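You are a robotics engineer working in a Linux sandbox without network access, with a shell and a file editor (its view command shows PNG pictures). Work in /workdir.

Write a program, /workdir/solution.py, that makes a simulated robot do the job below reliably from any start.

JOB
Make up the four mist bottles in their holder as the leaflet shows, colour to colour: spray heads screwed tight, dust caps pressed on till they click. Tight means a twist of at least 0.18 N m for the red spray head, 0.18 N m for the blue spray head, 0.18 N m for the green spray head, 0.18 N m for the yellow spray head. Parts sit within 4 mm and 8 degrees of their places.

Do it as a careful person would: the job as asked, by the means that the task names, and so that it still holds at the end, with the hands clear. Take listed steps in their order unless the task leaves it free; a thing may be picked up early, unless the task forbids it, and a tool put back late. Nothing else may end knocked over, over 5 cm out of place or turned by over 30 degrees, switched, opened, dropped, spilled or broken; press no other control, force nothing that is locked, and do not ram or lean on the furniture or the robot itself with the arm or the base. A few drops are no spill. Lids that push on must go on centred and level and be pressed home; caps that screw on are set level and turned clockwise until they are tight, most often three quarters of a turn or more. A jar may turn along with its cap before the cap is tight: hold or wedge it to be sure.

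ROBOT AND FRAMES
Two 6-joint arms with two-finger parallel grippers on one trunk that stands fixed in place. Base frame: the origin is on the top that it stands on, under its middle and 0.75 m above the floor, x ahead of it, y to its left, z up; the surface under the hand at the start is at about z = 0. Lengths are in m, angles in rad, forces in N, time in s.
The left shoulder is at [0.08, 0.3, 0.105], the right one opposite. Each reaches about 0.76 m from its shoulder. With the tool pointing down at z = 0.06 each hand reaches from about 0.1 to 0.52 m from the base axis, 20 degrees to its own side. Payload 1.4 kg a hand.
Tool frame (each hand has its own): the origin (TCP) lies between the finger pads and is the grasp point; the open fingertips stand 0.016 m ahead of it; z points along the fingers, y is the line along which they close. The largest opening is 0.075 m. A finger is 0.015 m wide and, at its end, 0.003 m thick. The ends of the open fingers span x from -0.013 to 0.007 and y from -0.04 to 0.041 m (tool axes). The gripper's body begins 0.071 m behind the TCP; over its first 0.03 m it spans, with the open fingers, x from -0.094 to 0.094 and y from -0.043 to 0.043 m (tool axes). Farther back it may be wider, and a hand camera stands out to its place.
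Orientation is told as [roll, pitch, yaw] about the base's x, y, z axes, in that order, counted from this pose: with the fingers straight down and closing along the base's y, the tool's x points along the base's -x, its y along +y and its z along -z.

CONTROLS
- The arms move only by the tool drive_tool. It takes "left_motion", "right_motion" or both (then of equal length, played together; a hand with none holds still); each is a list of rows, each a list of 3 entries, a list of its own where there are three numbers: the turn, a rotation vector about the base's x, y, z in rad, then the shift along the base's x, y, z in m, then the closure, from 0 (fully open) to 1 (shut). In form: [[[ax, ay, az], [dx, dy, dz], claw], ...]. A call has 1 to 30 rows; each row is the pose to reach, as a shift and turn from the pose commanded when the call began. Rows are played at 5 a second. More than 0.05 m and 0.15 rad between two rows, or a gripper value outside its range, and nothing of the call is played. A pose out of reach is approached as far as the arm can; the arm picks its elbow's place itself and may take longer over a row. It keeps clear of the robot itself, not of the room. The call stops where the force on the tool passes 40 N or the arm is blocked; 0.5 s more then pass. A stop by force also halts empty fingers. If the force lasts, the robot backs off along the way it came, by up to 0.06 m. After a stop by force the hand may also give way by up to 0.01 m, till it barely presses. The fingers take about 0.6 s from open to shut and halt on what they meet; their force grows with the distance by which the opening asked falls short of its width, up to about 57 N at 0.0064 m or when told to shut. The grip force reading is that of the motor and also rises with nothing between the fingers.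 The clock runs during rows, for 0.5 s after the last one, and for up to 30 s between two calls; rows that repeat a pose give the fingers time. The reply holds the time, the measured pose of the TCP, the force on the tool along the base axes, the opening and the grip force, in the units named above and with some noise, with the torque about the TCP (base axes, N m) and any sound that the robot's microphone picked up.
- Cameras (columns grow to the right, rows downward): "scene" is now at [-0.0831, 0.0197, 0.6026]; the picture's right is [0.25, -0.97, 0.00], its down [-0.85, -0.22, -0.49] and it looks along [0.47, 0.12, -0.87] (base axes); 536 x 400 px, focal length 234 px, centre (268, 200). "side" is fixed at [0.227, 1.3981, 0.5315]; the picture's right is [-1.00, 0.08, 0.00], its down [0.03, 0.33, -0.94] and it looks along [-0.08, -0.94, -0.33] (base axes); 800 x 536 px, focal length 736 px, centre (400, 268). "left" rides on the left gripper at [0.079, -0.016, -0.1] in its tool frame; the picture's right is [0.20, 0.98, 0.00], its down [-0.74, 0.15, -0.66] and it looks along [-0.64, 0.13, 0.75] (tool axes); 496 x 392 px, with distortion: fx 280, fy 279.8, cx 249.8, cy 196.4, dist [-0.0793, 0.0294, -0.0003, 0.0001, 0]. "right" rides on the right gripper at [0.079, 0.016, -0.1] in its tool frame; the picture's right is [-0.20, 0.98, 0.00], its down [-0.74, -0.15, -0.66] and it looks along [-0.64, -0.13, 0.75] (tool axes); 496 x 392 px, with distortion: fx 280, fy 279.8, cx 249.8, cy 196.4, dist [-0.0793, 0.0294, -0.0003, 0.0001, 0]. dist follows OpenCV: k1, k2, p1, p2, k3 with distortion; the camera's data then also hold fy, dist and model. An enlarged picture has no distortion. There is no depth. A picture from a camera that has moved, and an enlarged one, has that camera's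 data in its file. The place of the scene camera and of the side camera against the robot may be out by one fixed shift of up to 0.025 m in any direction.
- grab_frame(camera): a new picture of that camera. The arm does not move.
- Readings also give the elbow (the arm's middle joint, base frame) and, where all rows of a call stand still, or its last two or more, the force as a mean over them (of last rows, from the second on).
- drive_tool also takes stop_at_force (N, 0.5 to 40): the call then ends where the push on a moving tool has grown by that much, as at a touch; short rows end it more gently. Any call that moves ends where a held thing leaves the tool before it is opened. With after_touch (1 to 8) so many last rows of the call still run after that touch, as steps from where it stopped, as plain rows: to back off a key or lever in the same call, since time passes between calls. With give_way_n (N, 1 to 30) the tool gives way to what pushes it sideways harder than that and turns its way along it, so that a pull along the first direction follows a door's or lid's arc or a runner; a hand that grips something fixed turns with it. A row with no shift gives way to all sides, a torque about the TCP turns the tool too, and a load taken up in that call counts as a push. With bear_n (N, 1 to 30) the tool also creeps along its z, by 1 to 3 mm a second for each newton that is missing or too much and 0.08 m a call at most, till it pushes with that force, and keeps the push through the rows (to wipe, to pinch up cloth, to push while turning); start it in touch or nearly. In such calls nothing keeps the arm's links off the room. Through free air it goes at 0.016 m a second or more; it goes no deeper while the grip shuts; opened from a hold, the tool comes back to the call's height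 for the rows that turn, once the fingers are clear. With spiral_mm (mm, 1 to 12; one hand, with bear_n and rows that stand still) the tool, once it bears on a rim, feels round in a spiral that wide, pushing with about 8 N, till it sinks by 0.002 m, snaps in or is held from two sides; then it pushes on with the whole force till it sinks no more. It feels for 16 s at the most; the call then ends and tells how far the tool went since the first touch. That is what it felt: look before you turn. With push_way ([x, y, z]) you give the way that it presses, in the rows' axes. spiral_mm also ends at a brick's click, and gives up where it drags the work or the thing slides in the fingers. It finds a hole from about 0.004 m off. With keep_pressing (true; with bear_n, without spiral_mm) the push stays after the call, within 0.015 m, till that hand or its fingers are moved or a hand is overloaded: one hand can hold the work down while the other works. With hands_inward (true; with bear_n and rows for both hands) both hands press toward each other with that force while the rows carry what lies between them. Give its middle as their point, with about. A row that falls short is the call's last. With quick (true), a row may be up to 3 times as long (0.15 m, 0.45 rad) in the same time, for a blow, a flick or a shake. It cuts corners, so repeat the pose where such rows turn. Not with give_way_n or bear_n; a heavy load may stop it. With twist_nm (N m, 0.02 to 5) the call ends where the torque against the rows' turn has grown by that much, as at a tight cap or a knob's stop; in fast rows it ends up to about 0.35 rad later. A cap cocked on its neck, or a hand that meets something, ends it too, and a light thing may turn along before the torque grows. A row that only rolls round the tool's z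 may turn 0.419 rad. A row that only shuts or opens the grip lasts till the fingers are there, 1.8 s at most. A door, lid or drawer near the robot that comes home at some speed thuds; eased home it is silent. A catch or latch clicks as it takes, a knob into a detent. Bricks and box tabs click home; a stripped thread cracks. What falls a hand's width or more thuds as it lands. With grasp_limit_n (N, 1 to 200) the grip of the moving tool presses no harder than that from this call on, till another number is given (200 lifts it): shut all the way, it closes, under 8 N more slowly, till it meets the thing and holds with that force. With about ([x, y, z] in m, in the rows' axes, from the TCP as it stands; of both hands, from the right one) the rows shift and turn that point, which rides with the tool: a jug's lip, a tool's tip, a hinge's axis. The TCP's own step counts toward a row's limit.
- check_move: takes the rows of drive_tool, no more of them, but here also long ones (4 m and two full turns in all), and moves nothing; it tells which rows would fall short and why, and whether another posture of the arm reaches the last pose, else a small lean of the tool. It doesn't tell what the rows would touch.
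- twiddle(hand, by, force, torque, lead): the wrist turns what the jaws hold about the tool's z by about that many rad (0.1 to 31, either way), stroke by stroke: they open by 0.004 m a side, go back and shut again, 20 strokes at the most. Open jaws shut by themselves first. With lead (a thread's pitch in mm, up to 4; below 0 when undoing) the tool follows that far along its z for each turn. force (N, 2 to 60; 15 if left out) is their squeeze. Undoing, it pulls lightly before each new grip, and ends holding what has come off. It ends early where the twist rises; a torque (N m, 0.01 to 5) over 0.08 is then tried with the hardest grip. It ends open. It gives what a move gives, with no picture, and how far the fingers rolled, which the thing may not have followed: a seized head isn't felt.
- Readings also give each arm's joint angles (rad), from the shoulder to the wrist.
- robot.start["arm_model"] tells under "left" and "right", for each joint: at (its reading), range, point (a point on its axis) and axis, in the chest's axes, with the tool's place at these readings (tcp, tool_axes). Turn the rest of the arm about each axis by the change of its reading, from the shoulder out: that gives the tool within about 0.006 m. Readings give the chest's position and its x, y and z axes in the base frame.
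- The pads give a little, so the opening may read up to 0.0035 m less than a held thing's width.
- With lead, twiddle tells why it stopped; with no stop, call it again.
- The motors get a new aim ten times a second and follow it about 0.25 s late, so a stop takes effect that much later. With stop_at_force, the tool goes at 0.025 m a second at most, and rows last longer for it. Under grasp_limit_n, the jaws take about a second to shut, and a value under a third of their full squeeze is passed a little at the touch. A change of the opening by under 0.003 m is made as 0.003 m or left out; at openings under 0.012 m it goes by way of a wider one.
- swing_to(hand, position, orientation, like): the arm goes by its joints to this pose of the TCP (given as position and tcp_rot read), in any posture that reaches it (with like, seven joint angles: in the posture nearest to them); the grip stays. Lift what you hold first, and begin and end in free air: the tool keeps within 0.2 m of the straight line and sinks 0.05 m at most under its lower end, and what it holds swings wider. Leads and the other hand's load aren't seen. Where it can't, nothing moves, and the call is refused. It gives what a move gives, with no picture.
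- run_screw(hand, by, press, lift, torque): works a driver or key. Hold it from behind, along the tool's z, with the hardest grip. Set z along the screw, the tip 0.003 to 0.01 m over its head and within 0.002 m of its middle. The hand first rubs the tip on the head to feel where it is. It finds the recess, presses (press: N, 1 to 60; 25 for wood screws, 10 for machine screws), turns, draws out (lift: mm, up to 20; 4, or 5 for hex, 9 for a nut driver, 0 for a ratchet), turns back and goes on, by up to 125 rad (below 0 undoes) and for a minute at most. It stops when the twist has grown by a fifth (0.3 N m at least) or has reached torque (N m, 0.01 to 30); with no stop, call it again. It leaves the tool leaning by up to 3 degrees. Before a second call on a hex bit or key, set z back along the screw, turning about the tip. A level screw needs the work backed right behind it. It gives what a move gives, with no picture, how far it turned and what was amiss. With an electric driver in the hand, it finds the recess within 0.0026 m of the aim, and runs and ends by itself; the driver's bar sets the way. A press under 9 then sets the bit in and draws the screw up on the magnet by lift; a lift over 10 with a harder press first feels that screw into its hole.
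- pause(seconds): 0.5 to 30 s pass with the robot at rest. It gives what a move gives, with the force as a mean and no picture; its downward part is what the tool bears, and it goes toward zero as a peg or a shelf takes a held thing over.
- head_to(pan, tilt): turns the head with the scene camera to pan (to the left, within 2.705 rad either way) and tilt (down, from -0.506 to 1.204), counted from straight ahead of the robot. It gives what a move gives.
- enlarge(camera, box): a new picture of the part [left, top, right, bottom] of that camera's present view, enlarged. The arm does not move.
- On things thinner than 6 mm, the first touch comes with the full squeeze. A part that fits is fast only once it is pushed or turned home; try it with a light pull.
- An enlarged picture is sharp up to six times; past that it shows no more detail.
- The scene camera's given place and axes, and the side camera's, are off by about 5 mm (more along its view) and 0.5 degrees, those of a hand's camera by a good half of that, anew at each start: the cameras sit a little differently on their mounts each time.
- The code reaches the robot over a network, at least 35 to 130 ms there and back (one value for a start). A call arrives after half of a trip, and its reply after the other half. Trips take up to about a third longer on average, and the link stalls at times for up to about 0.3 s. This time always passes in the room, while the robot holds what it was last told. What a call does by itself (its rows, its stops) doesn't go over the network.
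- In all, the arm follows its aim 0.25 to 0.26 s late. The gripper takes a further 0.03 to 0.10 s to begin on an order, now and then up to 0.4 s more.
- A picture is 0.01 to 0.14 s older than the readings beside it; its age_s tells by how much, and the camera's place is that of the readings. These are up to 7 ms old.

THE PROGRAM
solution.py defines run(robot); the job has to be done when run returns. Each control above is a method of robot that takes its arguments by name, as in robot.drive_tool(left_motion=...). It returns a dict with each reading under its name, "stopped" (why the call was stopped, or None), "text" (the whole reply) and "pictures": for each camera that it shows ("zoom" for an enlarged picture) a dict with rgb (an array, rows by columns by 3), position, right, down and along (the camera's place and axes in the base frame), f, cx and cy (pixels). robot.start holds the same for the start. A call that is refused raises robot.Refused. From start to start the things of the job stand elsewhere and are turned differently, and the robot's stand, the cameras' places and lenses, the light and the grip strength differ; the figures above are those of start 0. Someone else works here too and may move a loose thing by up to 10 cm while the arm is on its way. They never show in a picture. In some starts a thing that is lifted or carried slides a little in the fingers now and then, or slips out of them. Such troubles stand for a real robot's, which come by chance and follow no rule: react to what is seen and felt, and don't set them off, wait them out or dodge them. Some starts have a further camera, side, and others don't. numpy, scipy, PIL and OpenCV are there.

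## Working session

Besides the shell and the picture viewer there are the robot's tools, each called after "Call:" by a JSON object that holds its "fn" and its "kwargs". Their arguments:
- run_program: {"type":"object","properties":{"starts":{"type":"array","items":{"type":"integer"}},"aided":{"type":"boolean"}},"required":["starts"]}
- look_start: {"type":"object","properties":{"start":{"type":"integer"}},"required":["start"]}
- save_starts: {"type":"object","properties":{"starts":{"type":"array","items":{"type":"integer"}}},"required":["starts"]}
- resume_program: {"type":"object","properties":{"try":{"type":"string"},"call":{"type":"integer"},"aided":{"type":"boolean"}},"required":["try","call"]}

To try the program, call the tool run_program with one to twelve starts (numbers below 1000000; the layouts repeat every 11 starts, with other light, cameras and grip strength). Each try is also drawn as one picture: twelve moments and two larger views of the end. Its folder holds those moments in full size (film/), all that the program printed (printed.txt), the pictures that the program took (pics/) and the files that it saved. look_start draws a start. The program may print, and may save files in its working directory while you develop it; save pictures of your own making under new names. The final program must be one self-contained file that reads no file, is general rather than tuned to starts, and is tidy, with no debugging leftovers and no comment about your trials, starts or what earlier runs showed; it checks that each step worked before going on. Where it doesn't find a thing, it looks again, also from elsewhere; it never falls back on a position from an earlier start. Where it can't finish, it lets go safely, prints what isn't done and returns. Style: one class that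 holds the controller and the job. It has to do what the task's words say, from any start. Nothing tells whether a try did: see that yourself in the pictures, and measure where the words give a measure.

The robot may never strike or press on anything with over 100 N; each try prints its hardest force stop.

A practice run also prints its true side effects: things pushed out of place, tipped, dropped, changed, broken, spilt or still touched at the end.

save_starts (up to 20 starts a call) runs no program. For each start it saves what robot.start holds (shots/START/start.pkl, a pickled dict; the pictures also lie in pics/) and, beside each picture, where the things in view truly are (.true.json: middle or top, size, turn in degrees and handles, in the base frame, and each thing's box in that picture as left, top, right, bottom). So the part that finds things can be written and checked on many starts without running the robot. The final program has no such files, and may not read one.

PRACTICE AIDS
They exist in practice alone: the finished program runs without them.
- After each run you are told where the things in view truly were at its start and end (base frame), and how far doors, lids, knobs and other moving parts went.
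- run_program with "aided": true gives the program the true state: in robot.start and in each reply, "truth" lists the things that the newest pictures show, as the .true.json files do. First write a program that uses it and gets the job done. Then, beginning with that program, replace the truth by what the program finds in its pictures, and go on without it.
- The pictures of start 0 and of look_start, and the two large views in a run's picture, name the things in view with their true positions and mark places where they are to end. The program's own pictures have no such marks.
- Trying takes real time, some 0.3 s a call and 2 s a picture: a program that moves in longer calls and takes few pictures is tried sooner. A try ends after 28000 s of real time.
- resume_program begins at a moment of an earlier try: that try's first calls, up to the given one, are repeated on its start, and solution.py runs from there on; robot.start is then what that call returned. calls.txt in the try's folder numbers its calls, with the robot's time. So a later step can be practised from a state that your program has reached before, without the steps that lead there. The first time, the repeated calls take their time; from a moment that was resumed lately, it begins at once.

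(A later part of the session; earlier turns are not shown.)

```bash
cd /workdir; ls; wc -l src/*.py; cat dev/opts.json; cat opts.json 2>/dev/null; cat dev/build.py
```

```text
dev
kin0.py
mont.py
pics
runs
shots
show_layouts.py
solution.py
src
start0
    83 src/a2_const.py
   263 src/a_head.py
   135 src/b2_plan.py
   356 src/b_vision.py
   169 src/c_est.py
   274 src/d_see.py
   213 src/e_plan.py
    98 src/f_move.py
   125 src/g_job.py
   400 src/h_ops.py
     4 src/y_run.py
   183 src/z_log.py
  2303 total
{"do":"job.run()","maxfail":12}
import glob,sys
def core(): return ''.join(open(f).read() for f in sorted(glob.glob('/workdir/src/[a-y]*.py'),key=lambda f:f.replace('_','0')))
if __name__=='__main__':
    s=core();open('/workdir/dev/core.py','w').write(s)
    if len(sys.argv)>1:
        if sys.argv[1]!='final': s+=open('/workdir/src/z_log.py').read()
        open('/workdir/solution.py','w').write(s)
    print(s.count('\n'),'lines')
```

```bash
cd /workdir/src; cat a_head.py a2_const.py g_job.py y_run.py
```

```text
"""Makes up four mist bottles in their holder: bottles, dip tubes, spray heads, dust caps.

One Kalman filter holds the errors of both arms and of the cameras together with the pose of
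every thing.  It is fed by fitting the outlines of the things to enlarged pictures.  Grips and
paths are chosen with the arms' own kinematics and a model of what stands on the table.
Poses are 4 x 4 matrices; a round part has its z along its axis, from its foot or open end up.
"""
import contextlib
import functools
import itertools
import math
from types import SimpleNamespace as Record

import cv2
import numpy as np
from scipy.sparse.csgraph import dijkstra
from scipy.spatial import ConvexHull
from scipy.spatial.transform import Rotation

X, Y, Z = np.eye(3)


# ---------------------------------------------------------------- poses

def pose(place=(0, 0, 0), axes=np.eye(3)):
    place, axes = np.asarray(place, float), np.asarray(axes, float)
    result = np.zeros(np.broadcast_shapes(place.shape[:-1], axes.shape[:-2]) + (4, 4))
    result[..., :3, :3], result[..., :3, 3], result[..., 3, 3] = axes, place, 1
    return result


def turn(axis, angle):
    """Rotation about the x (0), y (1) or z (2) axis by one angle or many."""
    result = pose(np.zeros(np.shape(angle) + (3,)))
    i, j = (axis + 1) % 3, (axis + 2) % 3
    result[..., i, i] = result[..., j, j] = np.cos(angle)
    result[..., j, i], result[..., i, j] = np.sin(angle), -np.sin(angle)
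    return result


def inverse(frame):
    back = np.swapaxes(frame[..., :3, :3], -1, -2)
    return pose(-(back @ frame[..., :3, 3:])[..., 0], back)


def carry(frame, points):
    return points @ np.swapaxes(frame[..., :3, :3], -1, -2) + frame[..., None, :3, 3]


def nudged(frame, step):
    """The frame shifted by step[:3] and turned about its own origin by step[3:]."""
    return pose(frame[:3, 3] + step[:3], Rotation.from_rotvec(step[3:]).as_matrix() @ frame[:3, :3])


def between(start, end):
    """The step that nudges start into end."""
    spin = Rotation.from_matrix(end[:3, :3] @ start[:3, :3].T).as_rotvec()
    return np.r_[end[:3, 3] - start[:3, 3], spin]


def unit(vectors):
    return vectors / (np.linalg.norm(vectors, axis=-1, keepdims=True) + 1e-12)


def lever(arm):
    """Maps a small shift and turn at one point to that at a point `arm` away."""
    result = np.eye(6)
    result[:3, 3:] = np.cross(arm, np.eye(3))
    return result


def twice(axes):
    return np.kron(np.eye(2), axes)


def heading(vector):
    return math.atan2(vector[1], vector[0])


def angle_between(a, b):
    return math.acos(np.clip(unit(a) @ unit(b), -1, 1))


# ---------------------------------------------------------------- the arms

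DOWN = turn(1, math.pi)
AXES = (2, 1, 1, 1, 0, 2)
LINKS = pose([(0, 0, 0), (0.02, 0, 0), (0, 0, 0.264), (-0.06, 0, 0.245), (0, 0, 0.074), (0, 0, 0)])
TOOL = pose((0.044, 0, 0.1663))
UPPER_ARM, FOREARM, FOREARM_BEND = 0.264, math.hypot(0.06, 0.245), math.atan2(0.06, 0.245)
LOWEST = np.array([-2.58, -1.536, 0.035, -1.536, -1.536, -2.06])
HIGHEST = np.array([2.58, 2.06, 3.054, 1.536, 1.536, 2.06])
STIFFNESS = np.array([80, 80, 80, 10, 10, 10])
BACKLASH = np.array([0.001, 0.004, 0.0035, 0.003, 0.002, 0.001])    # by which friction holds a joint behind its aim
MASSES = ((1, 1.5, (0, 0, 0.132)), (2, 1.0, (-0.03, 0, 0.122)), (3, 0.45, (0, 0, 0.037)),
          (3, 0.35, (0, 0, 0.074)), (5, 0.7, (0.005, 0, 0.07)))
CAMERA_MOUNTS = {"left": nudged(pose(), np.array([0.0786, -0.0163, -0.0996, -0.5995, -0.4882, 1.3039])),
                 "right": nudged(pose(), np.array([0.0786, 0.0163, -0.0996, -0.5154, -0.6323, 1.6898]))}


def link_frames(base, joints):
    """Frames of the six links and of the tool, for one set of joint angles or many."""
    joints = np.asarray(joints, float)
    frames = [base]
    for index, axis in enumerate(AXES):
        frames.append(frames[-1] @ LINKS[index] @ turn(axis, joints[..., index]))
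    return np.stack(frames[1:] + [frames[-1] @ TOOL], axis=-3)


def tool_pose(base, joints):
    return link_frames(base, joints)[..., 6, :, :]


def solve_joints(base, tool):
    """Elbow-up joint angles for tool poses; not a number where the arm is too short."""
    tool = inverse(base) @ tool
    x, y, z = np.moveaxis((tool @ inverse(TOOL))[..., :3, 3], -1, 0)
    swing = np.arctan2(y, x)
    wrist = turn(2, -swing) @ tool
    pitch = (np.arctan2(wrist[..., 0, 2], wrist[..., 2, 2]) + math.pi / 2) % math.tau - math.pi / 2
    out, up = np.hypot(x, y) - 0.02 - 0.074 * np.sin(pitch), z - 0.074 * np.cos(pitch)
    cosine = (out ** 2 + up ** 2 - UPPER_ARM ** 2 - FOREARM ** 2) / (2 * UPPER_ARM * FOREARM)
    bend = np.arccos(np.where(abs(cosine) <= 1, cosine, np.nan))
    shoulder = np.arctan2(out, up) - np.arctan2(FOREARM * np.sin(bend), UPPER_ARM + FOREARM * cosine)
    elbow = bend + FOREARM_BEND
    return np.stack([swing, shoulder, elbow, pitch - shoulder - elbow,
                     np.arcsin(np.clip(-wrist[..., 1, 2], -1, 1)),
                     np.arctan2(wrist[..., 1, 0], wrist[..., 1, 1])], axis=-1)


def joint_room(joints):
    """Angle left to the nearest joint limit, a stretched elbow or a wrist over the arm's base."""
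    shoulder, elbow, pitch = np.moveaxis(np.cumsum(joints[..., 1:4], axis=-1), -1, 0)
    out = 0.02 + UPPER_ARM * np.sin(shoulder) + FOREARM * np.sin(elbow - FOREARM_BEND)
    room = np.minimum(joints - LOWEST, HIGHEST - joints).min(axis=-1)
    room = np.minimum(room, (joints[..., 2] - FOREARM_BEND - 0.25) / 2)
    return np.nan_to_num(np.minimum(room, (out + 0.074 * np.sin(pitch) - 0.055) * 5), nan=-1)


def joint_axes(frames):
    return np.stack([frames[..., index, :3, axis] for index, axis in enumerate(AXES)], axis=-2)


def jacobian(frames, point):
    axes = joint_axes(frames)
    return np.hstack([np.cross(axes, point - frames[:6, :3, 3]), axes]).T


def weight_torques(frames):
    axes, torques = joint_axes(frames), np.zeros(frames.shape[:-3] + (6,))
    for link, mass, centre in MASSES:
        reach = carry(frames[..., link, :, :], np.array([centre])) - frames[..., :link + 1, :3, 3]
        torques[..., :link + 1] += (np.cross(reach, -9.81 * mass * Z) * axes[..., :link + 1, :]).sum(-1)
    return torques


# ---------------------------------------------------------------- shapes

TINT, DARK, PLAIN = range(3)    # inside an edge: the thing's colour, darker, or just different
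FACETS = 32
AROUND = np.c_[turn(2, np.arange(FACETS) * math.tau / FACETS)[:, :3, 0]]


def spaced(a, b, step):
    count = max(1, round(np.linalg.norm(b - a) / step))
    return a + np.outer((np.arange(count) + 0.5) / count, b - a)


def edge_rows(points, along, face, other_face, outward, tone, marked):
    columns = [np.broadcast_to(column, points.shape) for column in (points, along, face, other_face, outward)]
    return np.hstack(columns + [np.tile([tone, marked], (len(points), 1))])


def solid(corners, tone=None, step=0.01, taper=np.nan):
    """A convex piece: its planes, bounds, skin points and edges.  Only round ones have a taper."""
    corners = np.asarray(corners, float)
    hull = ConvexHull(corners)
    edges, skin = [np.zeros((0, 17))], [corners]
    for face, (triangle, neighbours) in enumerate(zip(hull.simplices, hull.neighbors)):
        for index, other in enumerate(neighbours):
            a, b = corners[np.delete(triangle, index)]
            normals = hull.equations[[face, other], :3]
            if tone is not None and face < other and normals[0] @ normals[1] < 0.9999:
                edges.append(edge_rows(spaced(a, b, step), unit(b - a), *normals, unit(normals.sum(0)), tone, 0))
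        a, b, c = corners[triangle]
        count = math.ceil(max(np.linalg.norm([b - a, c - a, c - b], axis=1)) / step * 1.5)
        mix = np.array([(i, j) for i in range(count + 1) for j in range(count + 1 - i)]) / count
        skin.append(a + mix @ [b - a, c - a])
    skin = np.vstack(skin)
    skin = skin[np.unique(np.round(skin / step), axis=0, return_index=True)[1]]
    planes = hull.equations[np.unique(hull.equations.round(5) + 0.0, axis=0, return_index=True)[1]]
    return Record(planes=np.resize(planes, (FACETS + 2, 4)), edges=np.vstack(edges), taper=taper,
                  corners=corners, skin=np.vstack([corners, skin]) if np.isnan(taper) else skin,
                  middle=(corners.max(0) + corners.min(0)) / 2, half=np.ptp(corners, axis=0) / 2)


def block(xs, ys, zs, tone=None, step=0.01):
    return solid(list(itertools.product(xs, ys, zs)), tone, step)


def lathe(spans, tone=None, step=0.01, centre=(0, 0, 0)):
    """Solids of revolution from spans (lower z, lower radius, upper z, upper radius) in mm."""
    return [solid(np.vstack([AROUND * r0 + z0 * Z, AROUND * r1 + z1 * Z]) / 1000 + centre, tone, step,
                  (r1 - r0) / (z1 - z0)) for z0, r0, z1, r1 in spans]


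def ring(centre, radius, face, outward, tone):
    """A drawn circle on a face; face and outward are given as (radial, axial)."""
    face, outward = (radial * AROUND + axial * Z for radial, axial in (face, outward))
    return edge_rows(centre + radius * AROUND, np.cross(Z, AROUND), face, face, outward, tone, 1)


def shape(solids, marks=(), slender=False):
    """Of a slender shape, one view does not tell how far it leans toward the camera."""
    low = np.min([each.middle - each.half for each in solids], axis=0)
    high = np.max([each.middle + each.half for each in solids], axis=0)
    return Record(solids=solids, slender=slender, planes=np.array([each.planes for each in solids]),
                  edges=np.vstack([each.edges for each in solids] + list(marks)),
                  middle=(low + high) / 2, radius=np.linalg.norm(high - low) / 2,
                  corners=np.array(list(itertools.product(*zip(low, high)))))


COLOURS = ("red", "blue", "green", "yellow")    # the holder's holes in the leaflet's order
HOLES = np.outer(np.arange(4) - 1.5, 0.076 * X)
SLOTS = np.outer(np.arange(4) - 1.5, 0.048 * X)
HOLDER_TOP, RACK_TOP = 0.0384, 0.127
SHAPES = {
    "bottle": shape(
        lathe([(0, 19.4, 3.6, 23), (3.6, 23, 104, 23), (104, 23, 110.8, 21.2), (110.8, 21.2, 121, 10.4),
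               (121, 10.4, 123, 10.4), (123, 11, 135, 11)], PLAIN, 0.005),
        [ring(0.1016 * Z, 0.0232, (1, 0), (0, 1), TINT), ring(0.042 * Z, 0.0232, (1, 0), (0, -1), TINT),
         ring(0.135 * Z, 0.00845, (0, 1), (1, 0), DARK)]),
    "tube": shape(
        lathe([(0, 2, 104.7, 2)], PLAIN, 0.004)
        + lathe([(104.7, 3.6, 110.3, 6.3), (110.3, 6.3, 116, 6.8), (116, 10.5, 117.7, 10.5), (117.7, 4.9, 131.6, 4.9)],
                PLAIN, 0.003), slender=True),
    "head": shape(lathe([(0, 15, 16.3, 15), (16.3, 15, 17.9, 13.4), (17.9, 9.2, 25.5, 9.2), (25.5, 8.1, 43.8, 6.9)],
                        TINT, 0.0025)),
    "cap": shape(lathe([(0, 11.6, 29.3, 11.6), (29.3, 11.6, 30.2, 10.7)], TINT, 0.0025)),
    "holder": shape(
        [block((-0.156, 0.156), (-0.036, 0.036), (0, HOLDER_TOP), DARK)],
        [ring(hole + HOLDER_TOP * Z, 0.02455, (0, 1), (1, 0), DARK) for hole in HOLES]),
    "rack": shape(
        [block((-0.1, 0.1), (-0.03, 0.03), (0, 0.0053), DARK),
         block((-0.1, 0.1), (-0.0158, 0.0158), (RACK_TOP - 0.005, RACK_TOP), DARK)]
        + [block((0.0942 * end, 0.1 * end), (-0.0155, 0.0155), (0, RACK_TOP), DARK) for end in (-1, 1)]),
    "leaflet": shape([block((-0.2115, 0.2115), (0, 0.002), (0, 0.303), PLAIN, 0.015)]),
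}

# Sections of a finger from its tip to its root, in mm: z, x of its back edge, y of its inner and outer face.
FINGER = ((15.4, -4.8, 0, 2.8), (4.5, -14.4, 0, 4.7), (-9.8, -27.3, 0.6, 7.25), (-18.2, -35, 1.2, 10),
          (-42, -56.6, 2.7, 20.1), (-55, -94, 3, 33), (-71, -94, 3, 33))


def finger(side, gap=0.0, steps=(0.004, 0.007, 0.009, 0.012, 0.018, 0.018)):
    sections = [np.array(list(itertools.product((back, 5.9), (side * inner, side * outer), (z,)))) / 1000
                + side * gap / 2 * Y for z, back, inner, outer in FINGER]
    return [solid(np.vstack([a, b]), DARK, step) for a, b, step in zip(sections, sections[1:], steps)]


FINGERS = {side: shape(finger(side)) for side in (-1, 1)}
SHAPES["jaws"] = shape(finger(-1, 0.075, [0.003] * 4) + finger(1, 0.075, [0.003] * 4))
SHAPES["jaws"].edges = SHAPES["jaws"].edges[SHAPES["jaws"].edges[:, 2] > -0.041]
PALM = shape([block((-0.094, 0.008), (-0.046, 0.046), (-0.09, -0.071), step=0.018)]
             + lathe([(-140, 32, -90, 32), (-200, 40, -140, 40)], step=0.02, centre=(-0.044, 0, 0)))
HAND_CAMERAS = {side: shape([block((0.074, 0.1), (-0.018 * side - 0.013, -0.018 * side + 0.013), (-0.122, -0.096)),
                             solid(list(itertools.product((-0.02,), (-0.008, 0.008), (-0.15, -0.13)))
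                                   + list(itertools.product((0.078,), (-0.018 * side - 0.005, -0.018 * side + 0.005),
                                                            (-0.122, -0.11))), step=0.015)])
                for side in (-1, 1)}
LIMBS = ((0, shape(lathe([(-105, 50, 42, 50)], step=0.03))),
         (1, shape([block((-0.035, 0.035), (-0.042, 0.042), (-0.035, 0.3), step=0.03)])),
         (2, shape([block((-0.095, 0.02), (-0.04, 0.04), (-0.02, 0.06), step=0.03),
                    block((-0.095, -0.025), (-0.038, 0.038), (0.06, 0.28), step=0.03)])),
         (3, shape([block((-0.05, 0.035), (-0.04, 0.04), (-0.03, 0.05), step=0.02),
                    block((-0.093, 0.04), (-0.031, 0.031), (0.043, 0.105), step=0.015)])))
FIXTURES = ([(shape(lathe([(0, 46, 70, 46)])), pose()),
             (shape([block((-0.025, 0.025), (-0.022, 0.022), (0, 0.43))]), pose(0.05 * Z) @ turn(1, -0.29))]
            + [(shape([block((-0.036, 0.036), (-0.1, 0.1), (0, 0.006))]), pose((0.06, y, 0))) for y in (-0.3, 0.3)])


FOOT = shape([block((-0.043, 0.043), (-0.108, 0.108), (-0.105, -0.028))])    # round an arm's base, where its hand may not go
OUT_OF_BOUNDS = shape([block((-1, 1.2), (-1.2, 1.2), (-0.2, -0.002), step=1),
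                       block((-0.17, -0.02), (-0.07, 0.09), (0.42, 0.7), step=1)])    # the table and the head
EASEL = turn(0, math.radians(-30))
BACKDROP = shape([block((-0.2, 0.2), (0.06, 0.22), (0, 0.1), step=1),
                  block((-1.2, 1.2), (0.22, 0.3), (0, 0.45), step=1)])    # the leaflet's stand and the wall
SPOTS = np.array(list(itertools.product(np.arange(-0.06, 0.66, 0.04), np.arange(-0.84, 0.85, 0.04), [0.015])))


def arm_shapes(side, gap):
    """An arm's shapes from the fingers back, as (link, shape, frame in that link)."""
    return ([(6, FINGERS[each], pose(each * gap / 2 * Y)) for each in (-1, 1)]
            + [(6, PALM, pose()), (6, HAND_CAMERAS[side], pose())]
            + [(link, form, pose()) for link, form in LIMBS[::-1]])


NAMES = {"bottle": "mist bottle", "tube": "dip tube", "head": "spray head", "cap": "dust cap",
         "holder": "bottle holder", "rack": "tube rack", "leaflet": "leaflet", "jaws": "jaws"}
DRIFT = np.array([0.003, 0.003, 0.003, 0.004, 0.004, 0.004])    # joint errors that change with the posture
SAG = (0, 0.003, 0.005, 0.005, 0.015, 0.005)    # rad of unread bending for each N m
WELL_READ = ((0.14, 0, 0), (0.36, 0, 0), (0.24, 0, 0.1), (0.24, -0.15, -0.05), (0.24, 0.15, -0.05))    # from a shoulder
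FIT_FLOOR = np.array([0.0002] * 3 + [0.004] * 3)    # no single fit is trusted beyond this

# The ways in which each kind of thing can rest on the table, with its coloured middle over the origin.
LYING = turn(1, math.pi / 2)
RESTS = {"bottle": (pose((-0.072, 0, 0.023)) @ LYING, pose()),
         "tube": (pose((-0.1, 0, 0.002)) @ turn(1, math.radians(85.8)),),
         "head": (pose((-0.017, 0, 0.0189)) @ turn(1, math.radians(105.8)), pose()),
         "cap": (pose((-0.015, 0, 0.0116)) @ LYING, pose()),
         "holder": (pose(),), "rack": (pose(),), "leaflet": (EASEL,)}
MIDDLES = {"bottle": 0.072, "tube": 0.1, "head": 0.018, "cap": 0.015}
# These look alike either way round.
FLIPS = {"cap": pose(0.03 * Z) @ turn(0, math.pi), "holder": turn(2, math.pi), "rack": turn(2, math.pi)}
# The ways, counted from its seat, in which a head can hang on a neck and a bottle can lean in a hole.
TIPPED = {kind: [pose(), *(turn(2, angle) @ tip for tip in tips for angle in np.arange(10) * math.tau / 10)]
          for kind, tips in (("head", [pose((0.0013, 0, 0.006)) @ turn(1, 0.58)]),
                             ("bottle", [pose(0.031 * Z) @ turn(1, lean) @ pose((0.02 * lean - 0.031) * Z)
                                         for lean in (0.13, 0.28)]))}
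LABEL = shape(lathe([(42, 23, 102, 23)]))
GOOD_FIT = {"head": 0.62, "cap": 0.62, "holder": 0.68, "bottle": 0.55, "rack": 0.66, "tube": 0.55, "leaflet": 0.5}


# Standard errors by which a thing may have moved unnoticed: in the jaws, on the table, on another thing.
SLIP = np.array([0.003, 0.0003, 0.003, 0.012, 0.1, 0.012])
SHOVE = np.array([0.005, 0.005, 0.0008, 0.015, 0.015, 0.12])
PLAY = np.array([0.002, 0.002, 0.003, 0.05, 0.05, 0.01])


def on_table(place, yaw):
    """Standard errors of a thing that rests on the table."""
    return np.array([place, place, 0.0004, 0.008, 0.008, yaw])


def is_upright(frame):
    return abs(frame[2, 2]) > 0.7


def laid_down(kind, frame):
    """The rest pose on the table that is nearest to a frame."""
    if kind not in MIDDLES:
        return pose(frame[:3, 3] * (1, 1, 0)) @ turn(2, heading(frame[:3, 0])) @ RESTS[kind][0]
    middle = pose((frame[:3, 3] + MIDDLES[kind] * frame[:3, 2]) * (1, 1, 0))
    if is_upright(frame) and kind != "tube":
        return middle @ (FLIPS[kind] if frame[2, 2] < 0 and kind in FLIPS else pose())
    return middle @ turn(2, heading(frame[:3, 2])) @ RESTS[kind][0]

    # ------------------------------------------------------------ getting to know the table

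    def look(self, camera, wanted, points=None):
        """Looks at some points, or at all that a hand's camera shows, and gives the things seen."""
        if camera == "scene":
            self.face(points)
        return self.see(self.shoot(camera, points, 0.03), wanted)

    def take_view(self, arm, target, ranges=(0.2, 0.26), owners=(), used=(), along=None, margin=0.02):
        """Takes a hand's camera to where it sees a point and tells whether it got there."""
        posture = self.viewpoint(arm, target, ranges, owners, used, along, margin)
        return posture is not None and self.travel(arm, posture, optional=True)

    def view_by_either(self, target, **wishes):
        """The free arm, nearer one first, that could be taken to see a point."""
        for arm in sorted(self.arms, key=lambda arm: np.linalg.norm(target - arm.base[:3, 3])):
            self.park(self.other(arm))
            if not arm.held and self.take_view(arm, target, **wishes):
                return arm
        return None

    def open_spots(self):
        """Points just over the table where a part might lie within reach."""
        world = obstacles(self.bodies())
        free = distances(carry(world.inverse, SPOTS), world.sizes[:, None]).min(0) > 0.005
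        if self.leaflet.known:
            x, y, _ = carry(EASEL @ inverse(self.frame(self.leaflet)), SPOTS).T
            free &= (y < np.where(abs(x) < 0.22, 0, 0.2)) & (x < 0.85)
        return SPOTS[free & np.array([self.distance(spot) < 0.66 for spot in SPOTS])]

    def hunt(self, wanted, near):
        """Seeks parts with the scene camera, then with the hands' where that could not see, then everywhere."""
        spots = self.open_spots()
        apart, unseen = np.linalg.norm(spots[:, None] - spots, axis=2), np.ones(len(spots), bool)
        for by_hand, everywhere in ((False, True), (True, False), (True, True)):
            left = unseen | everywhere
            for _ in range(16):
                if all(thing.known for thing in wanted) or not left.any():
                    break
                appeal = (apart[:, left] < 0.14).sum(1) - 50 * np.linalg.norm(spots - near, axis=1)
                index = np.where(left, appeal, -np.inf).argmax()
                left &= apart[index] > 0.06
                if not by_hand:
                    self.face(spots[index][None])
                    view = self.shoot("scene", spots[index][None], 0.2)
                elif arm := self.view_by_either(spots[index], ranges=(0.26, 0.34)):
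                    view = self.shoot(arm.name)
                else:
                    continue
                self.see(view)
                self.search(view)
                framed = in_frame(view, project(view, spots), 20) & (apart[index] < 0.35)
                shown = framed & unhidden(view, spots, self.screens(view, None, spots[index], 0.35))
                unseen &= ~shown
                left &= ~(shown if by_hand else framed)

    def find_stands(self, wanted):
        """Seeks large things with the scene camera, if need be with the arms swung aside."""
        for swing in (0.0, 0.7, -0.6):
            if not all(thing.known for thing in wanted):
                for arm in self.arms:
                    self.park(arm, swing)
                views = [self.turn_head(pan, 0.95) for pan in (0.7, -0.7, 0.0)]
                for thing in wanted:
                    if not thing.known:
                        self.find_large(thing, views)

    def calibrate(self, arm):
        """Learns the errors of an arm and its camera from views of its jaws and of what has been found."""
        things = [thing for thing in self.things if thing.known and thing.kind in ("head", "cap", "holder", "bottle")]
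        places = np.array([self.bounds(thing).mean(0) for thing in things])
        crowd = (np.linalg.norm(places[:, None] - places, axis=2) < 0.2).sum(1).astype(float)
        crowd -= 25 * (np.linalg.norm(places - arm.base[:3, 3], axis=1) - 0.35).clip(0)
        used, good = [], 0
        self.put(self.jaws, arm, pose(), [1e-4] * 6)
        self.jaws.known = False
        self.park(self.other(arm))
        for _ in range(9):
            index = crowd.argmax()
            crowd -= 2 * (np.linalg.norm(places - places[index], axis=1) < 0.1)
            if self.take_view(arm, places[index], (0.28, 0.36), [things[index]], used, margin=0.025 + 0.02 / (1 + good)):
                used.append(arm.joints)
                view = self.shoot(arm.name)
                result = self.measure(view, self.jaws)
                if result and result.quality > 0.7 and result.surprise < 25:
                    self.believe(result)
                good += len(self.see(view)) >= 2
                self.search(view)
            if good == 4:
                break

    def make_out_ends(self, thing, along):
        """Looks along one of its axes at a thing whose two ends have not been told apart."""
        used = []
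        for _ in range(4):
            if thing.sense > 0.6:
                return
            points = self.bounds(thing)
            arm = self.view_by_either(points.mean(0), owners=[thing], used=used, along=self.frame(thing)[:3, along])
            if arm:
                used.append(arm.joints)
                self.look(arm.name, [thing], points)

    def get_ready(self):
        for arm in self.arms:
            self.move(arm, [arm.joints - (0, 0.8, 0, 0, 0, 0), PARK])
        self.find_stands([self.holder, self.leaflet, self.rack])
        for thing in (self.holder, self.rack):
            if not thing.known:
                raise RuntimeError(f"the {thing.name} was not found")
        for tube, slot in zip(self.tubes, SLOTS):
            self.put(tube, self.rack, pose(slot + 0.011 * Z), [0.0012, 0.0012, 0.0004, 0.01, 0.01, 0.001])
        for pan in (0.0, -0.7, 0.7):
            self.search(self.turn_head(pan, 0.95))
        for arm in self.arms:
            self.calibrate(arm)
        for arm in self.arms:
            self.park(arm)
        self.hunt(self.bottles + self.heads + self.caps, self.frame(self.holder)[:3, 3])
        self.make_out_ends(self.holder, 1)
        self.holder.sense = math.inf
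        standing = [self.bounds(thing) for thing in self.things if thing.known]
        standing += [carry(frame, form.corners) for form, frame in FIXTURES[2:]]
        self.desk = ConvexHull(np.vstack(standing)[:, :2]).equations


def run(robot):
    MistBottleJob(robot).run()
```

```bash
cd /workdir/src; cat h_ops.py
```

```text
    # ------------------------------------------------------------ handling parts

    def lose(self, thing):
        """Forgets where a thing is; one that has left the jaws is taken to have fallen straight down."""
        if thing.parent in self.arms:
            thing.parent.held = None
            landings = [(parent, local) for parent, local in ((thing.support, thing.seat), thing.origin)
                        if parent and self.misfit(thing, self.frame(parent) @ local)[0] < 0.008]
            if landings:
                self.put(thing, *landings[0], PLAY)
            else:
                self.put(thing, None, laid_down(thing.kind, self.frame(thing)), on_table(0.01, 0.2))
        thing.known = thing.done = False

    def is_there(self, thing):
        """Tells whether the scene camera shows a thing where it was, or at least does not gainsay that."""
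        thing.known, thing.missed = True, False
        thing.known = thing in self.look("scene", [thing], self.bounds(thing)) or not thing.missed
        return thing.known

    def find(self, thing):
        """Seeks a thing that was not where it should be: first where it stood, then everywhere."""
        for arm in self.arms:
            self.park(arm)
        thing.known = thing.parent is not None
        for stand in (self.holder, self.rack):
            if not self.is_there(stand):
                self.find_moved(stand)
        if not (thing.known and self.is_there(thing)):
            self.hunt([thing], self.frame(thing)[:3, 3])
        if not thing.known:
            thing.tries += 2
            raise RuntimeError(f"the {thing.name} was not found")

    def find_moved(self, stand):
        """Seeks the holder or the rack anew and keeps it the same way round."""
        before, sense = self.frame(stand), stand.sense
        self.find_stands([stand])
        if not stand.known:
            self.put(stand, None, before, on_table(0.005, 0.05))
        if stand.local[:3, 0] @ before[:3, 0] < 0:
            self.flip(stand)
        stand.sense = sense

    def watch(self, arm, wanted, points, sure=lambda: True, wide=False):
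        """Looks with a hand's camera, then from elsewhere, until the wanted things are seen well enough.

        A wide look only checks that none of them is missing from where it should show.
        """
        unseen, other = list(wanted), self.other(arm)
        for thing in wanted:
            thing.missed = False
        for camera in (arm.name, "scene", other.name):
            if camera != other.name or self.take_view(other, points.mean(0), owners=wanted):
                sought = [thing for thing in wanted if thing in unseen or thing is arm.held]
                seen = self.look(camera, sought, None if wide and camera == arm.name else points)
                unseen = [thing for thing in unseen if thing not in seen]
                if sure() and not any(thing.missed or not wide for thing in unseen):
                    break
        if wide:
            self.park(other)
        for thing in unseen:
            if thing.missed:
                if thing is not arm.held:
                    self.lose(thing)
                raise RuntimeError(f"the {thing.name} is not where it should be")

    def line_up(self, arm, aim, wanted, points, sure=lambda: True):
        """Looks and corrects until the hand is where aim() wants it."""
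        for _ in range(3):
            self.settle(arm, aim())
            self.watch(arm, wanted, points, sure)
            if np.linalg.norm(between(self.frame(arm), aim())[:3]) < 0.0025 and sure():
                break
        self.park(self.other(arm))
        self.settle(arm, aim())

    def holds(self, arm, way):
        return way.widths[0] - 0.004 < arm.gap < way.widths[1] + 0.003

    def check_grip(self, arm):
        if not self.holds(arm, arm.held.way):
            raise RuntimeError(f"the {arm.held.name} has slipped")

    def goal(self, part):
        return self.frame(part.support) @ part.seat

    def misfit(self, thing, goal):
        """How far a thing is off a pose: sideways, upward, and in the lean of its axis."""
        frame = self.frame(thing)
        off = (frame - goal)[:3] @ np.r_[thing.form.middle, 1]
        return math.hypot(*off[:2]), off[2], angle_between(frame[:3, 2], goal[:3, 2])

    def is_seated(self, part):
        aside, above, lean = self.misfit(part, self.goal(part))
        highest = 0.006 if part.kind in ("head", "cap") else 0.0035
        return self.is_fast(part) or (part.parent is part.support and aside < 0.004 and -0.013 < above < highest
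                                      and lean < STYLES[part.kind].lean)

    def pick_up(self, part):
        if part.kind == "cap" and part.parent is None:
            self.make_out_ends(part, 2)
        arm, part.way, grip = self.plan_pick(part, self.goal(part))
        planned, way = self.frame(part), part.way
        off = self.standoff(arm, planned @ grip, part)
        self.set_jaws(arm, way.opening)
        self.reach(arm, pose(off) @ planned @ grip)
        self.watch(arm, [part], self.bounds(part), wide=True)
        change = between(planned, self.frame(part))
        if np.linalg.norm(change[:3]) > 0.012 or np.linalg.norm(change[3:]) > 0.25:
            return
        gripped = carry(self.frame(part), way.centred.mean(0) + np.outer((-0.02, 0.02), Z))
        self.line_up(arm, lambda: pose(0.03 * unit(off)) @ self.frame(part) @ grip, [part], gripped)
        self.settle(arm, self.frame(part) @ grip)
        self.set_jaws(arm, 0, way.force)
        if not self.holds(arm, way):
            self.loosen(part, self.leeway(part))
            raise RuntimeError(f"the jaws missed the {part.name}")
        if part.parent:
            self.loosen(part.parent, 0.2 * self.leeway(part.parent))
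        self.take_hold(arm, part)
        arm.retreat = pose(way.lift * Z) @ self.frame(arm)
        self.withdraw(arm)
        self.check_grip(arm)
        self.loosen(part, 0.4 * SLIP)
        self.look(arm.name, [part], self.bounds(part))

    def take_hold(self, arm, part):
        """The flat jaws have brought the part to the middle between them."""
        part.origin = part.parent, part.local
        self.hand_over(part, arm)
        arm.held, offsets = part, part.way.centred @ part.local[:3, :3].T
        self.loosen(part, [0.001, 0.003, 0.001, 0.05, 0.02, 0.05 if len(offsets) > 1 else 0.3])
        rows = np.array([lever(offset)[1] for offset in offsets]) @ self.selector(part.slot)
        self.observe(rows, -(part.local[:3, 3] + offsets)[:, 1], np.full(len(rows), 0.0003 if len(rows) > 1 else 0.002))

    def deliver(self, part):
        """Puts a held part in its place, or on the table where another grip can take it on."""
        arm = part.parent
        spin, merit = self.plan_place(arm, self.goal(part)) if part.way is STYLES[part.kind] else (None, 0)
        if merit < 0.1 or part.tries % 3 == 2:
            rest = self.plan_rest(arm, self.goal(part))
            if rest.merit > (merit + 0.05 if merit < 0.1 else 0.1):
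                if part.tries % 3 == 2:
                    part.tries, part.sense = part.tries + 1, 0.0
                return self.lay_aside(arm, rest.frame)
        if merit <= 0:
            raise RuntimeError(f"the {part.name} cannot be brought to its place")
        return self.put_down(arm, part.support, part.seat @ spin)

    def lay_aside(self, arm, rest):
        thing = arm.held
        spin, merit = self.plan_place(arm, rest)
        if merit <= 0:
            raise RuntimeError(f"the {thing.name} cannot be put down")
        self.reach(arm, pose(thing.way.lift * Z) @ rest @ spin @ inverse(thing.local))
        for height in (0.02, 0.001):
            self.loosen(thing, 0.3 * SLIP)
            self.look(arm.name, [thing])
            self.settle(arm, pose(height * Z) @ rest @ spin @ inverse(thing.local), rounds=3)
        self.release(arm, None, laid_down(thing.kind, self.frame(thing)), on_table(0.003, 0.06))

    def put_down(self, arm, support, seat):
        """Lowers the held part onto its seat; where it catches on the rim, it is twisted, then lifted and tried again."""
        part, way = arm.held, arm.held.way
        rim = way.entry[0] - 0.008

        def aim(height, angle=0.0):
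            return pose(height * Z) @ self.frame(support) @ seat @ turn(2, angle) @ inverse(part.local)

        def line_up(height):
            opening = carry(self.goal(part), np.outer((rim - 0.025, rim + 0.035), Z))
            self.line_up(arm, lambda: aim(height), [part, support], opening,
                         lambda: self.doubt(part, support, rim - height) < way.sure)

        def is_within(height):
            self.loosen(part, 0.3 * SLIP)
            self.look(arm.name, [part])
            aside, above, lean = self.misfit(part, self.goal(part))
            return aside < 0.006 and above < height and lean < way.lean

        self.reach(arm, aim(way.lift))
        self.check_grip(arm)
        self.loosen(part, 0.4 * SLIP)
        self.watch(arm, [part, support], self.bounds(part, support), wide=True)
        for height in way.entry[:-1]:
            line_up(height)
        for attempt in range(4):
            if attempt:
                self.slide(arm, aim(way.entry[-1] + 0.004), touching=True)
                self.check_grip(arm)
            line_up(way.entry[-1])
            self.slide(arm, aim(way.drop), 0.3)
            if self.misfit(part, self.goal(part))[1] < way.slack + 0.003:
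                self.settle(arm, aim(way.drop), rounds=2)
            if is_within(way.snug):
                break
            if self.twist(arm, np.array([aim(way.drop, angle) for angle in WIGGLE])) and is_within(way.snug):
                break
        else:
            if not is_within(way.slack):
                raise RuntimeError(f"the {part.name} does not go onto its seat")
        self.release(arm, support, seat, 0.4 * PLAY)

    def twist(self, arm, tools):
        """Wiggles a part that rests close over its seat through those tool poses that are free."""
        part = arm.held
        tools = tools[self.ease(arm, tools, arm.gap, self.world(arm), 0.001) > 0]
        if len(tools) < 3 or self.misfit(part, self.goal(part))[1] > part.way.slack + 0.002:
            return False
        self.move(arm, solve_joints(arm.base, tools), 0.4, touching=True)
        return True

    def release(self, arm, parent, local, sigmas):
        """Opens the jaws, draws back, and makes sure that the thing has stayed."""
        thing = arm.held
        self.set_jaws(arm, thing.way.opening)
        arm.held = None
        arm.retreat = pose(self.standoff(arm, self.frame(arm), thing)) @ self.frame(arm)
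        self.put(thing, parent, local, sigmas)
        if parent:
            self.loosen(self.holder, 0.2 * SHOVE)
        self.withdraw(arm)
        self.watch(arm, [thing], self.bounds(thing))

    # ------------------------------------------------------------ screwing and pressing

    def stroke(self, arm, head, grip, angles, push):
        """Grips a head, turns it while pressing the bottle down, lets go and turns back.

        Gives why the turn was stopped, if it was, and the angle that it reached.
        """
        way, hard = STYLES["screw"], push > LIGHT_PUSH
        self.line_up(arm, lambda: pose(self.frame(head)[:3, 3]) @ turn(2, angles[0]) @ grip, [head, head.support],
                     carry(self.frame(head), np.outer((-0.03, 0.04), Z)))
        self.set_jaws(arm, 0, 200 if hard else 25)
        if not self.holds(arm, way):
            raise RuntimeError(f"the jaws missed the {head.name}")
        sinks = np.minimum((angles[0] - angles) / math.tau * PITCH, max(head.local[2, 3] - HEAD_HOME, 0))
        tools = pose(self.frame(head)[:3, 3] - np.outer(sinks, Z)) @ turn(2, angles) @ grip
        postures = self.pushing(arm, tools, push)
        twist = np.clip(0.01 * push, *TIGHT) if hard else 0.15
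        stopped = (self.follow(arm, postures[:1], 0.4, touching=True)
                   or self.follow(arm, postures[1:], 0.5 if hard else 0.9, touching=True, twist_nm=float(twist)))
        if not stopped:
            self.move(arm, solve_joints(arm.base, tools[-1:]), 0.6, touching=True)
        LOGSTROKE(self, arm, head)
        reached = np.linalg.norm(tools[:, :3, :3] - self.frame(arm)[:3, :3], axis=(1, 2)).argmin()
        self.set_jaws(arm, way.opening)
        head.local = pose(-sinks[reached] * Z) @ head.local
        self.loosen(head, [0.0004, 0.0004, 0.001, 0.01, 0.01, 0])
        self.loosen(head.support, [0.0008, 0.0008, 0.0002, 0.008, 0.008, 0])
        self.loosen(self.holder, np.array([0.001, 0.001, 0, 0, 0, 0.006]) * (1 + hard))
        self.move(arm, solve_joints(arm.base, tools[reached::-1]))
        return stopped, angles[0] - angles[reached]

    def screw(self, head):
        """Turns a head down, and on until it has twice stopped the hand with the full twist."""
        way = STYLES["screw"]
        arm, grip, angles = self.plan_strokes(head)
        self.set_jaws(arm, way.opening)
        self.reach(arm, pose(self.frame(head)[:3, 3]) @ turn(2, angles[0]) @ grip @ pose(-way.back * Z))
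        self.watch(arm, [head, head.support], self.bounds(head, head.support), wide=True)
        stops, stopped, turned, push = 0, None, 0.0, HARD_PUSH
        for _ in range(10 + math.ceil(30 / np.ptp(angles))):
            hard = bool(stopped) or head.local[2, 3] < HEAD_HOME + 0.0005 or turned > 19
            stopped, angle = self.stroke(arm, head, grip, angles[:10] if hard else angles, push if hard else LIGHT_PUSH)
            if hard and stopped and "torque" not in stopped:
                push = max(0.87 * push, 17)
            tight = bool(hard and stopped and "torque" in stopped and head.local[2, 3] < HEAD_HOME + 0.004)
            stops, turned = stops + tight, turned + angle
            if tight and stops > 1 and angle < 0.6:
                self.put(head, head.support, pose(HEAD_HOME * Z), [0.0002, 0.0002, 0.0005, 0.004, 0.004, 0.001])
                return self.withdraw(arm)
        raise RuntimeError(f"the {head.name} does not get tight")

    def press(self, cap):
        """Presses a cap with the shut fingertips until it clicks."""
        way = STYLES["press"]
        arm, grip = self.plan_press(cap)

        def aim(height):
            return pose(self.frame(cap)[:3, 3] + height * Z) @ grip

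        self.set_jaws(arm, 0)
        self.reach(arm, aim(way.lift))
        for force in (20, 27):
            snaps = self.snaps
            self.line_up(arm, lambda: aim(0.008), [cap], self.bounds(cap))
            self.settle(arm, aim(0.0015))
            if not self.follow(arm, self.pushing(arm, aim(-0.001)[None], force), 0.25, touching=True):
                self.move(arm, solve_joints(arm.base, aim(0.003)[None]), 0.5, touching=True)
            self.loosen(cap, [0.0005, 0.0005, 0.002, 0.03, 0.03, 0])
            self.loosen(self.holder, 0.2 * SHOVE)
            if self.snaps > snaps:
                return self.withdraw(arm)
        self.withdraw(arm)
        self.watch(arm, [cap, cap.support], self.bounds(cap, cap.support))
        if cap.local[2, 3] > CAP_HOME + 0.0007:
            raise RuntimeError(f"the {cap.name} does not click")
        return None

    # ------------------------------------------------------------ the job

    def attend(self, part):
        """Does whatever a part needs next until it is in its place and fast."""
        for _ in range(10):
            if not part.known or not part.support.known:
                self.find(part.support if part.known else part)
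            elif part.support is not self.holder and not part.support.done:
                return self.let_go(part.parent) if part.parent in self.arms else None
            elif part.parent in self.arms:
                self.deliver(part)
            elif not self.is_seated(part):
                self.pick_up(part)
            else:
                if part.kind == "head":
                    self.screw(part)
                elif part.kind == "cap":
                    self.press(part)
                part.done = True
                return None
        raise RuntimeError(f"the {part.name} does not get to its place")

    def next_part(self):
        """The part in a hand, else the least tried one of the earliest step that is left."""
        waiting = [next(((stage, part) for stage, part in enumerate(stack) if not part.done), None) for stack in self.stacks]
        waiting = [(stage, part) for stage, part in filter(None, waiting) if part.tries < PATIENCE]
        held = [arm.held for arm in self.arms if arm.held]
        return next(iter(held), None) or min(waiting, key=lambda each: (each[0], each[1].tries), default=(0, None))[1]

    def recover(self):
        """Frees the hands after something went wrong."""
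        self.note(self.robot.pause(seconds=0.5))
        for arm in self.arms:
            if arm.held and not self.holds(arm, arm.held.way):
                self.lose(arm.held)
            if not arm.held and arm.claw == 1:
                self.set_jaws(arm, min(arm.gap + 0.018, 0.075))
            self.withdraw(arm)
            if arm.held and arm.held.tries >= PATIENCE:
                self.let_go(arm)

    def let_go(self, arm):
        """Puts what a hand holds on the table."""
        for _ in range(3):
            with contextlib.suppress(*self.troubles):
                rest = self.plan_rest(arm) if arm.held else None
                if rest and rest.merit > 0:
                    self.lay_aside(arm, rest.frame)
        if arm.held:
            with contextlib.suppress(*self.troubles):
                lowered = pose(-self.bounds(arm.held)[:, 2].min() * Z) @ self.frame(arm)
                self.follow(arm, solve_joints(arm.base, lowered[None]), stop_at_force=8)
            self.lose(arm.held)
            self.set_jaws(arm, 0.075)

    def inspect(self):
        """With the hands clear, makes sure that what was done still holds."""
        for arm in self.arms:
            self.park(arm)
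        for bottle, _, head, cap in self.stacks:
            shown = [part for part in (bottle, head, cap) if part.done]
            for part in shown:
                part.missed = False
            seen = self.look("scene", shown, self.bounds(*shown)) if shown else []
            for part in shown:
                part.done = self.is_seated(part)
                if part.missed and part not in seen:
                    self.lose(part)

    def work(self):
        for _ in range(2):
            while part := self.next_part():
                if part.kind == "tube" and part.parent is self.rack:
                    self.share_out_tubes()
                    part = self.next_part()
                try:
                    self.attend(part)
                except self.troubles:
                    part.tries += 1
                    with contextlib.suppress(*self.troubles):
                        self.recover()
            self.inspect()
            if not self.next_part():
                break

    def run(self):
        try:
            self.get_ready()
            self.work()
        except self.troubles as trouble:
            print("Stopped:", trouble)
        for step, arm in itertools.product((self.let_go, self.park), self.arms):
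            with contextlib.suppress(*self.troubles):
                step(arm)
        left = [f"{part.name} of the {colour} bottle" for colour, stack in zip(COLOURS, self.stacks)
                for part in stack if not part.done]
        print("Not done: " + ", ".join(left) if left else "All four bottles are made up.")
```

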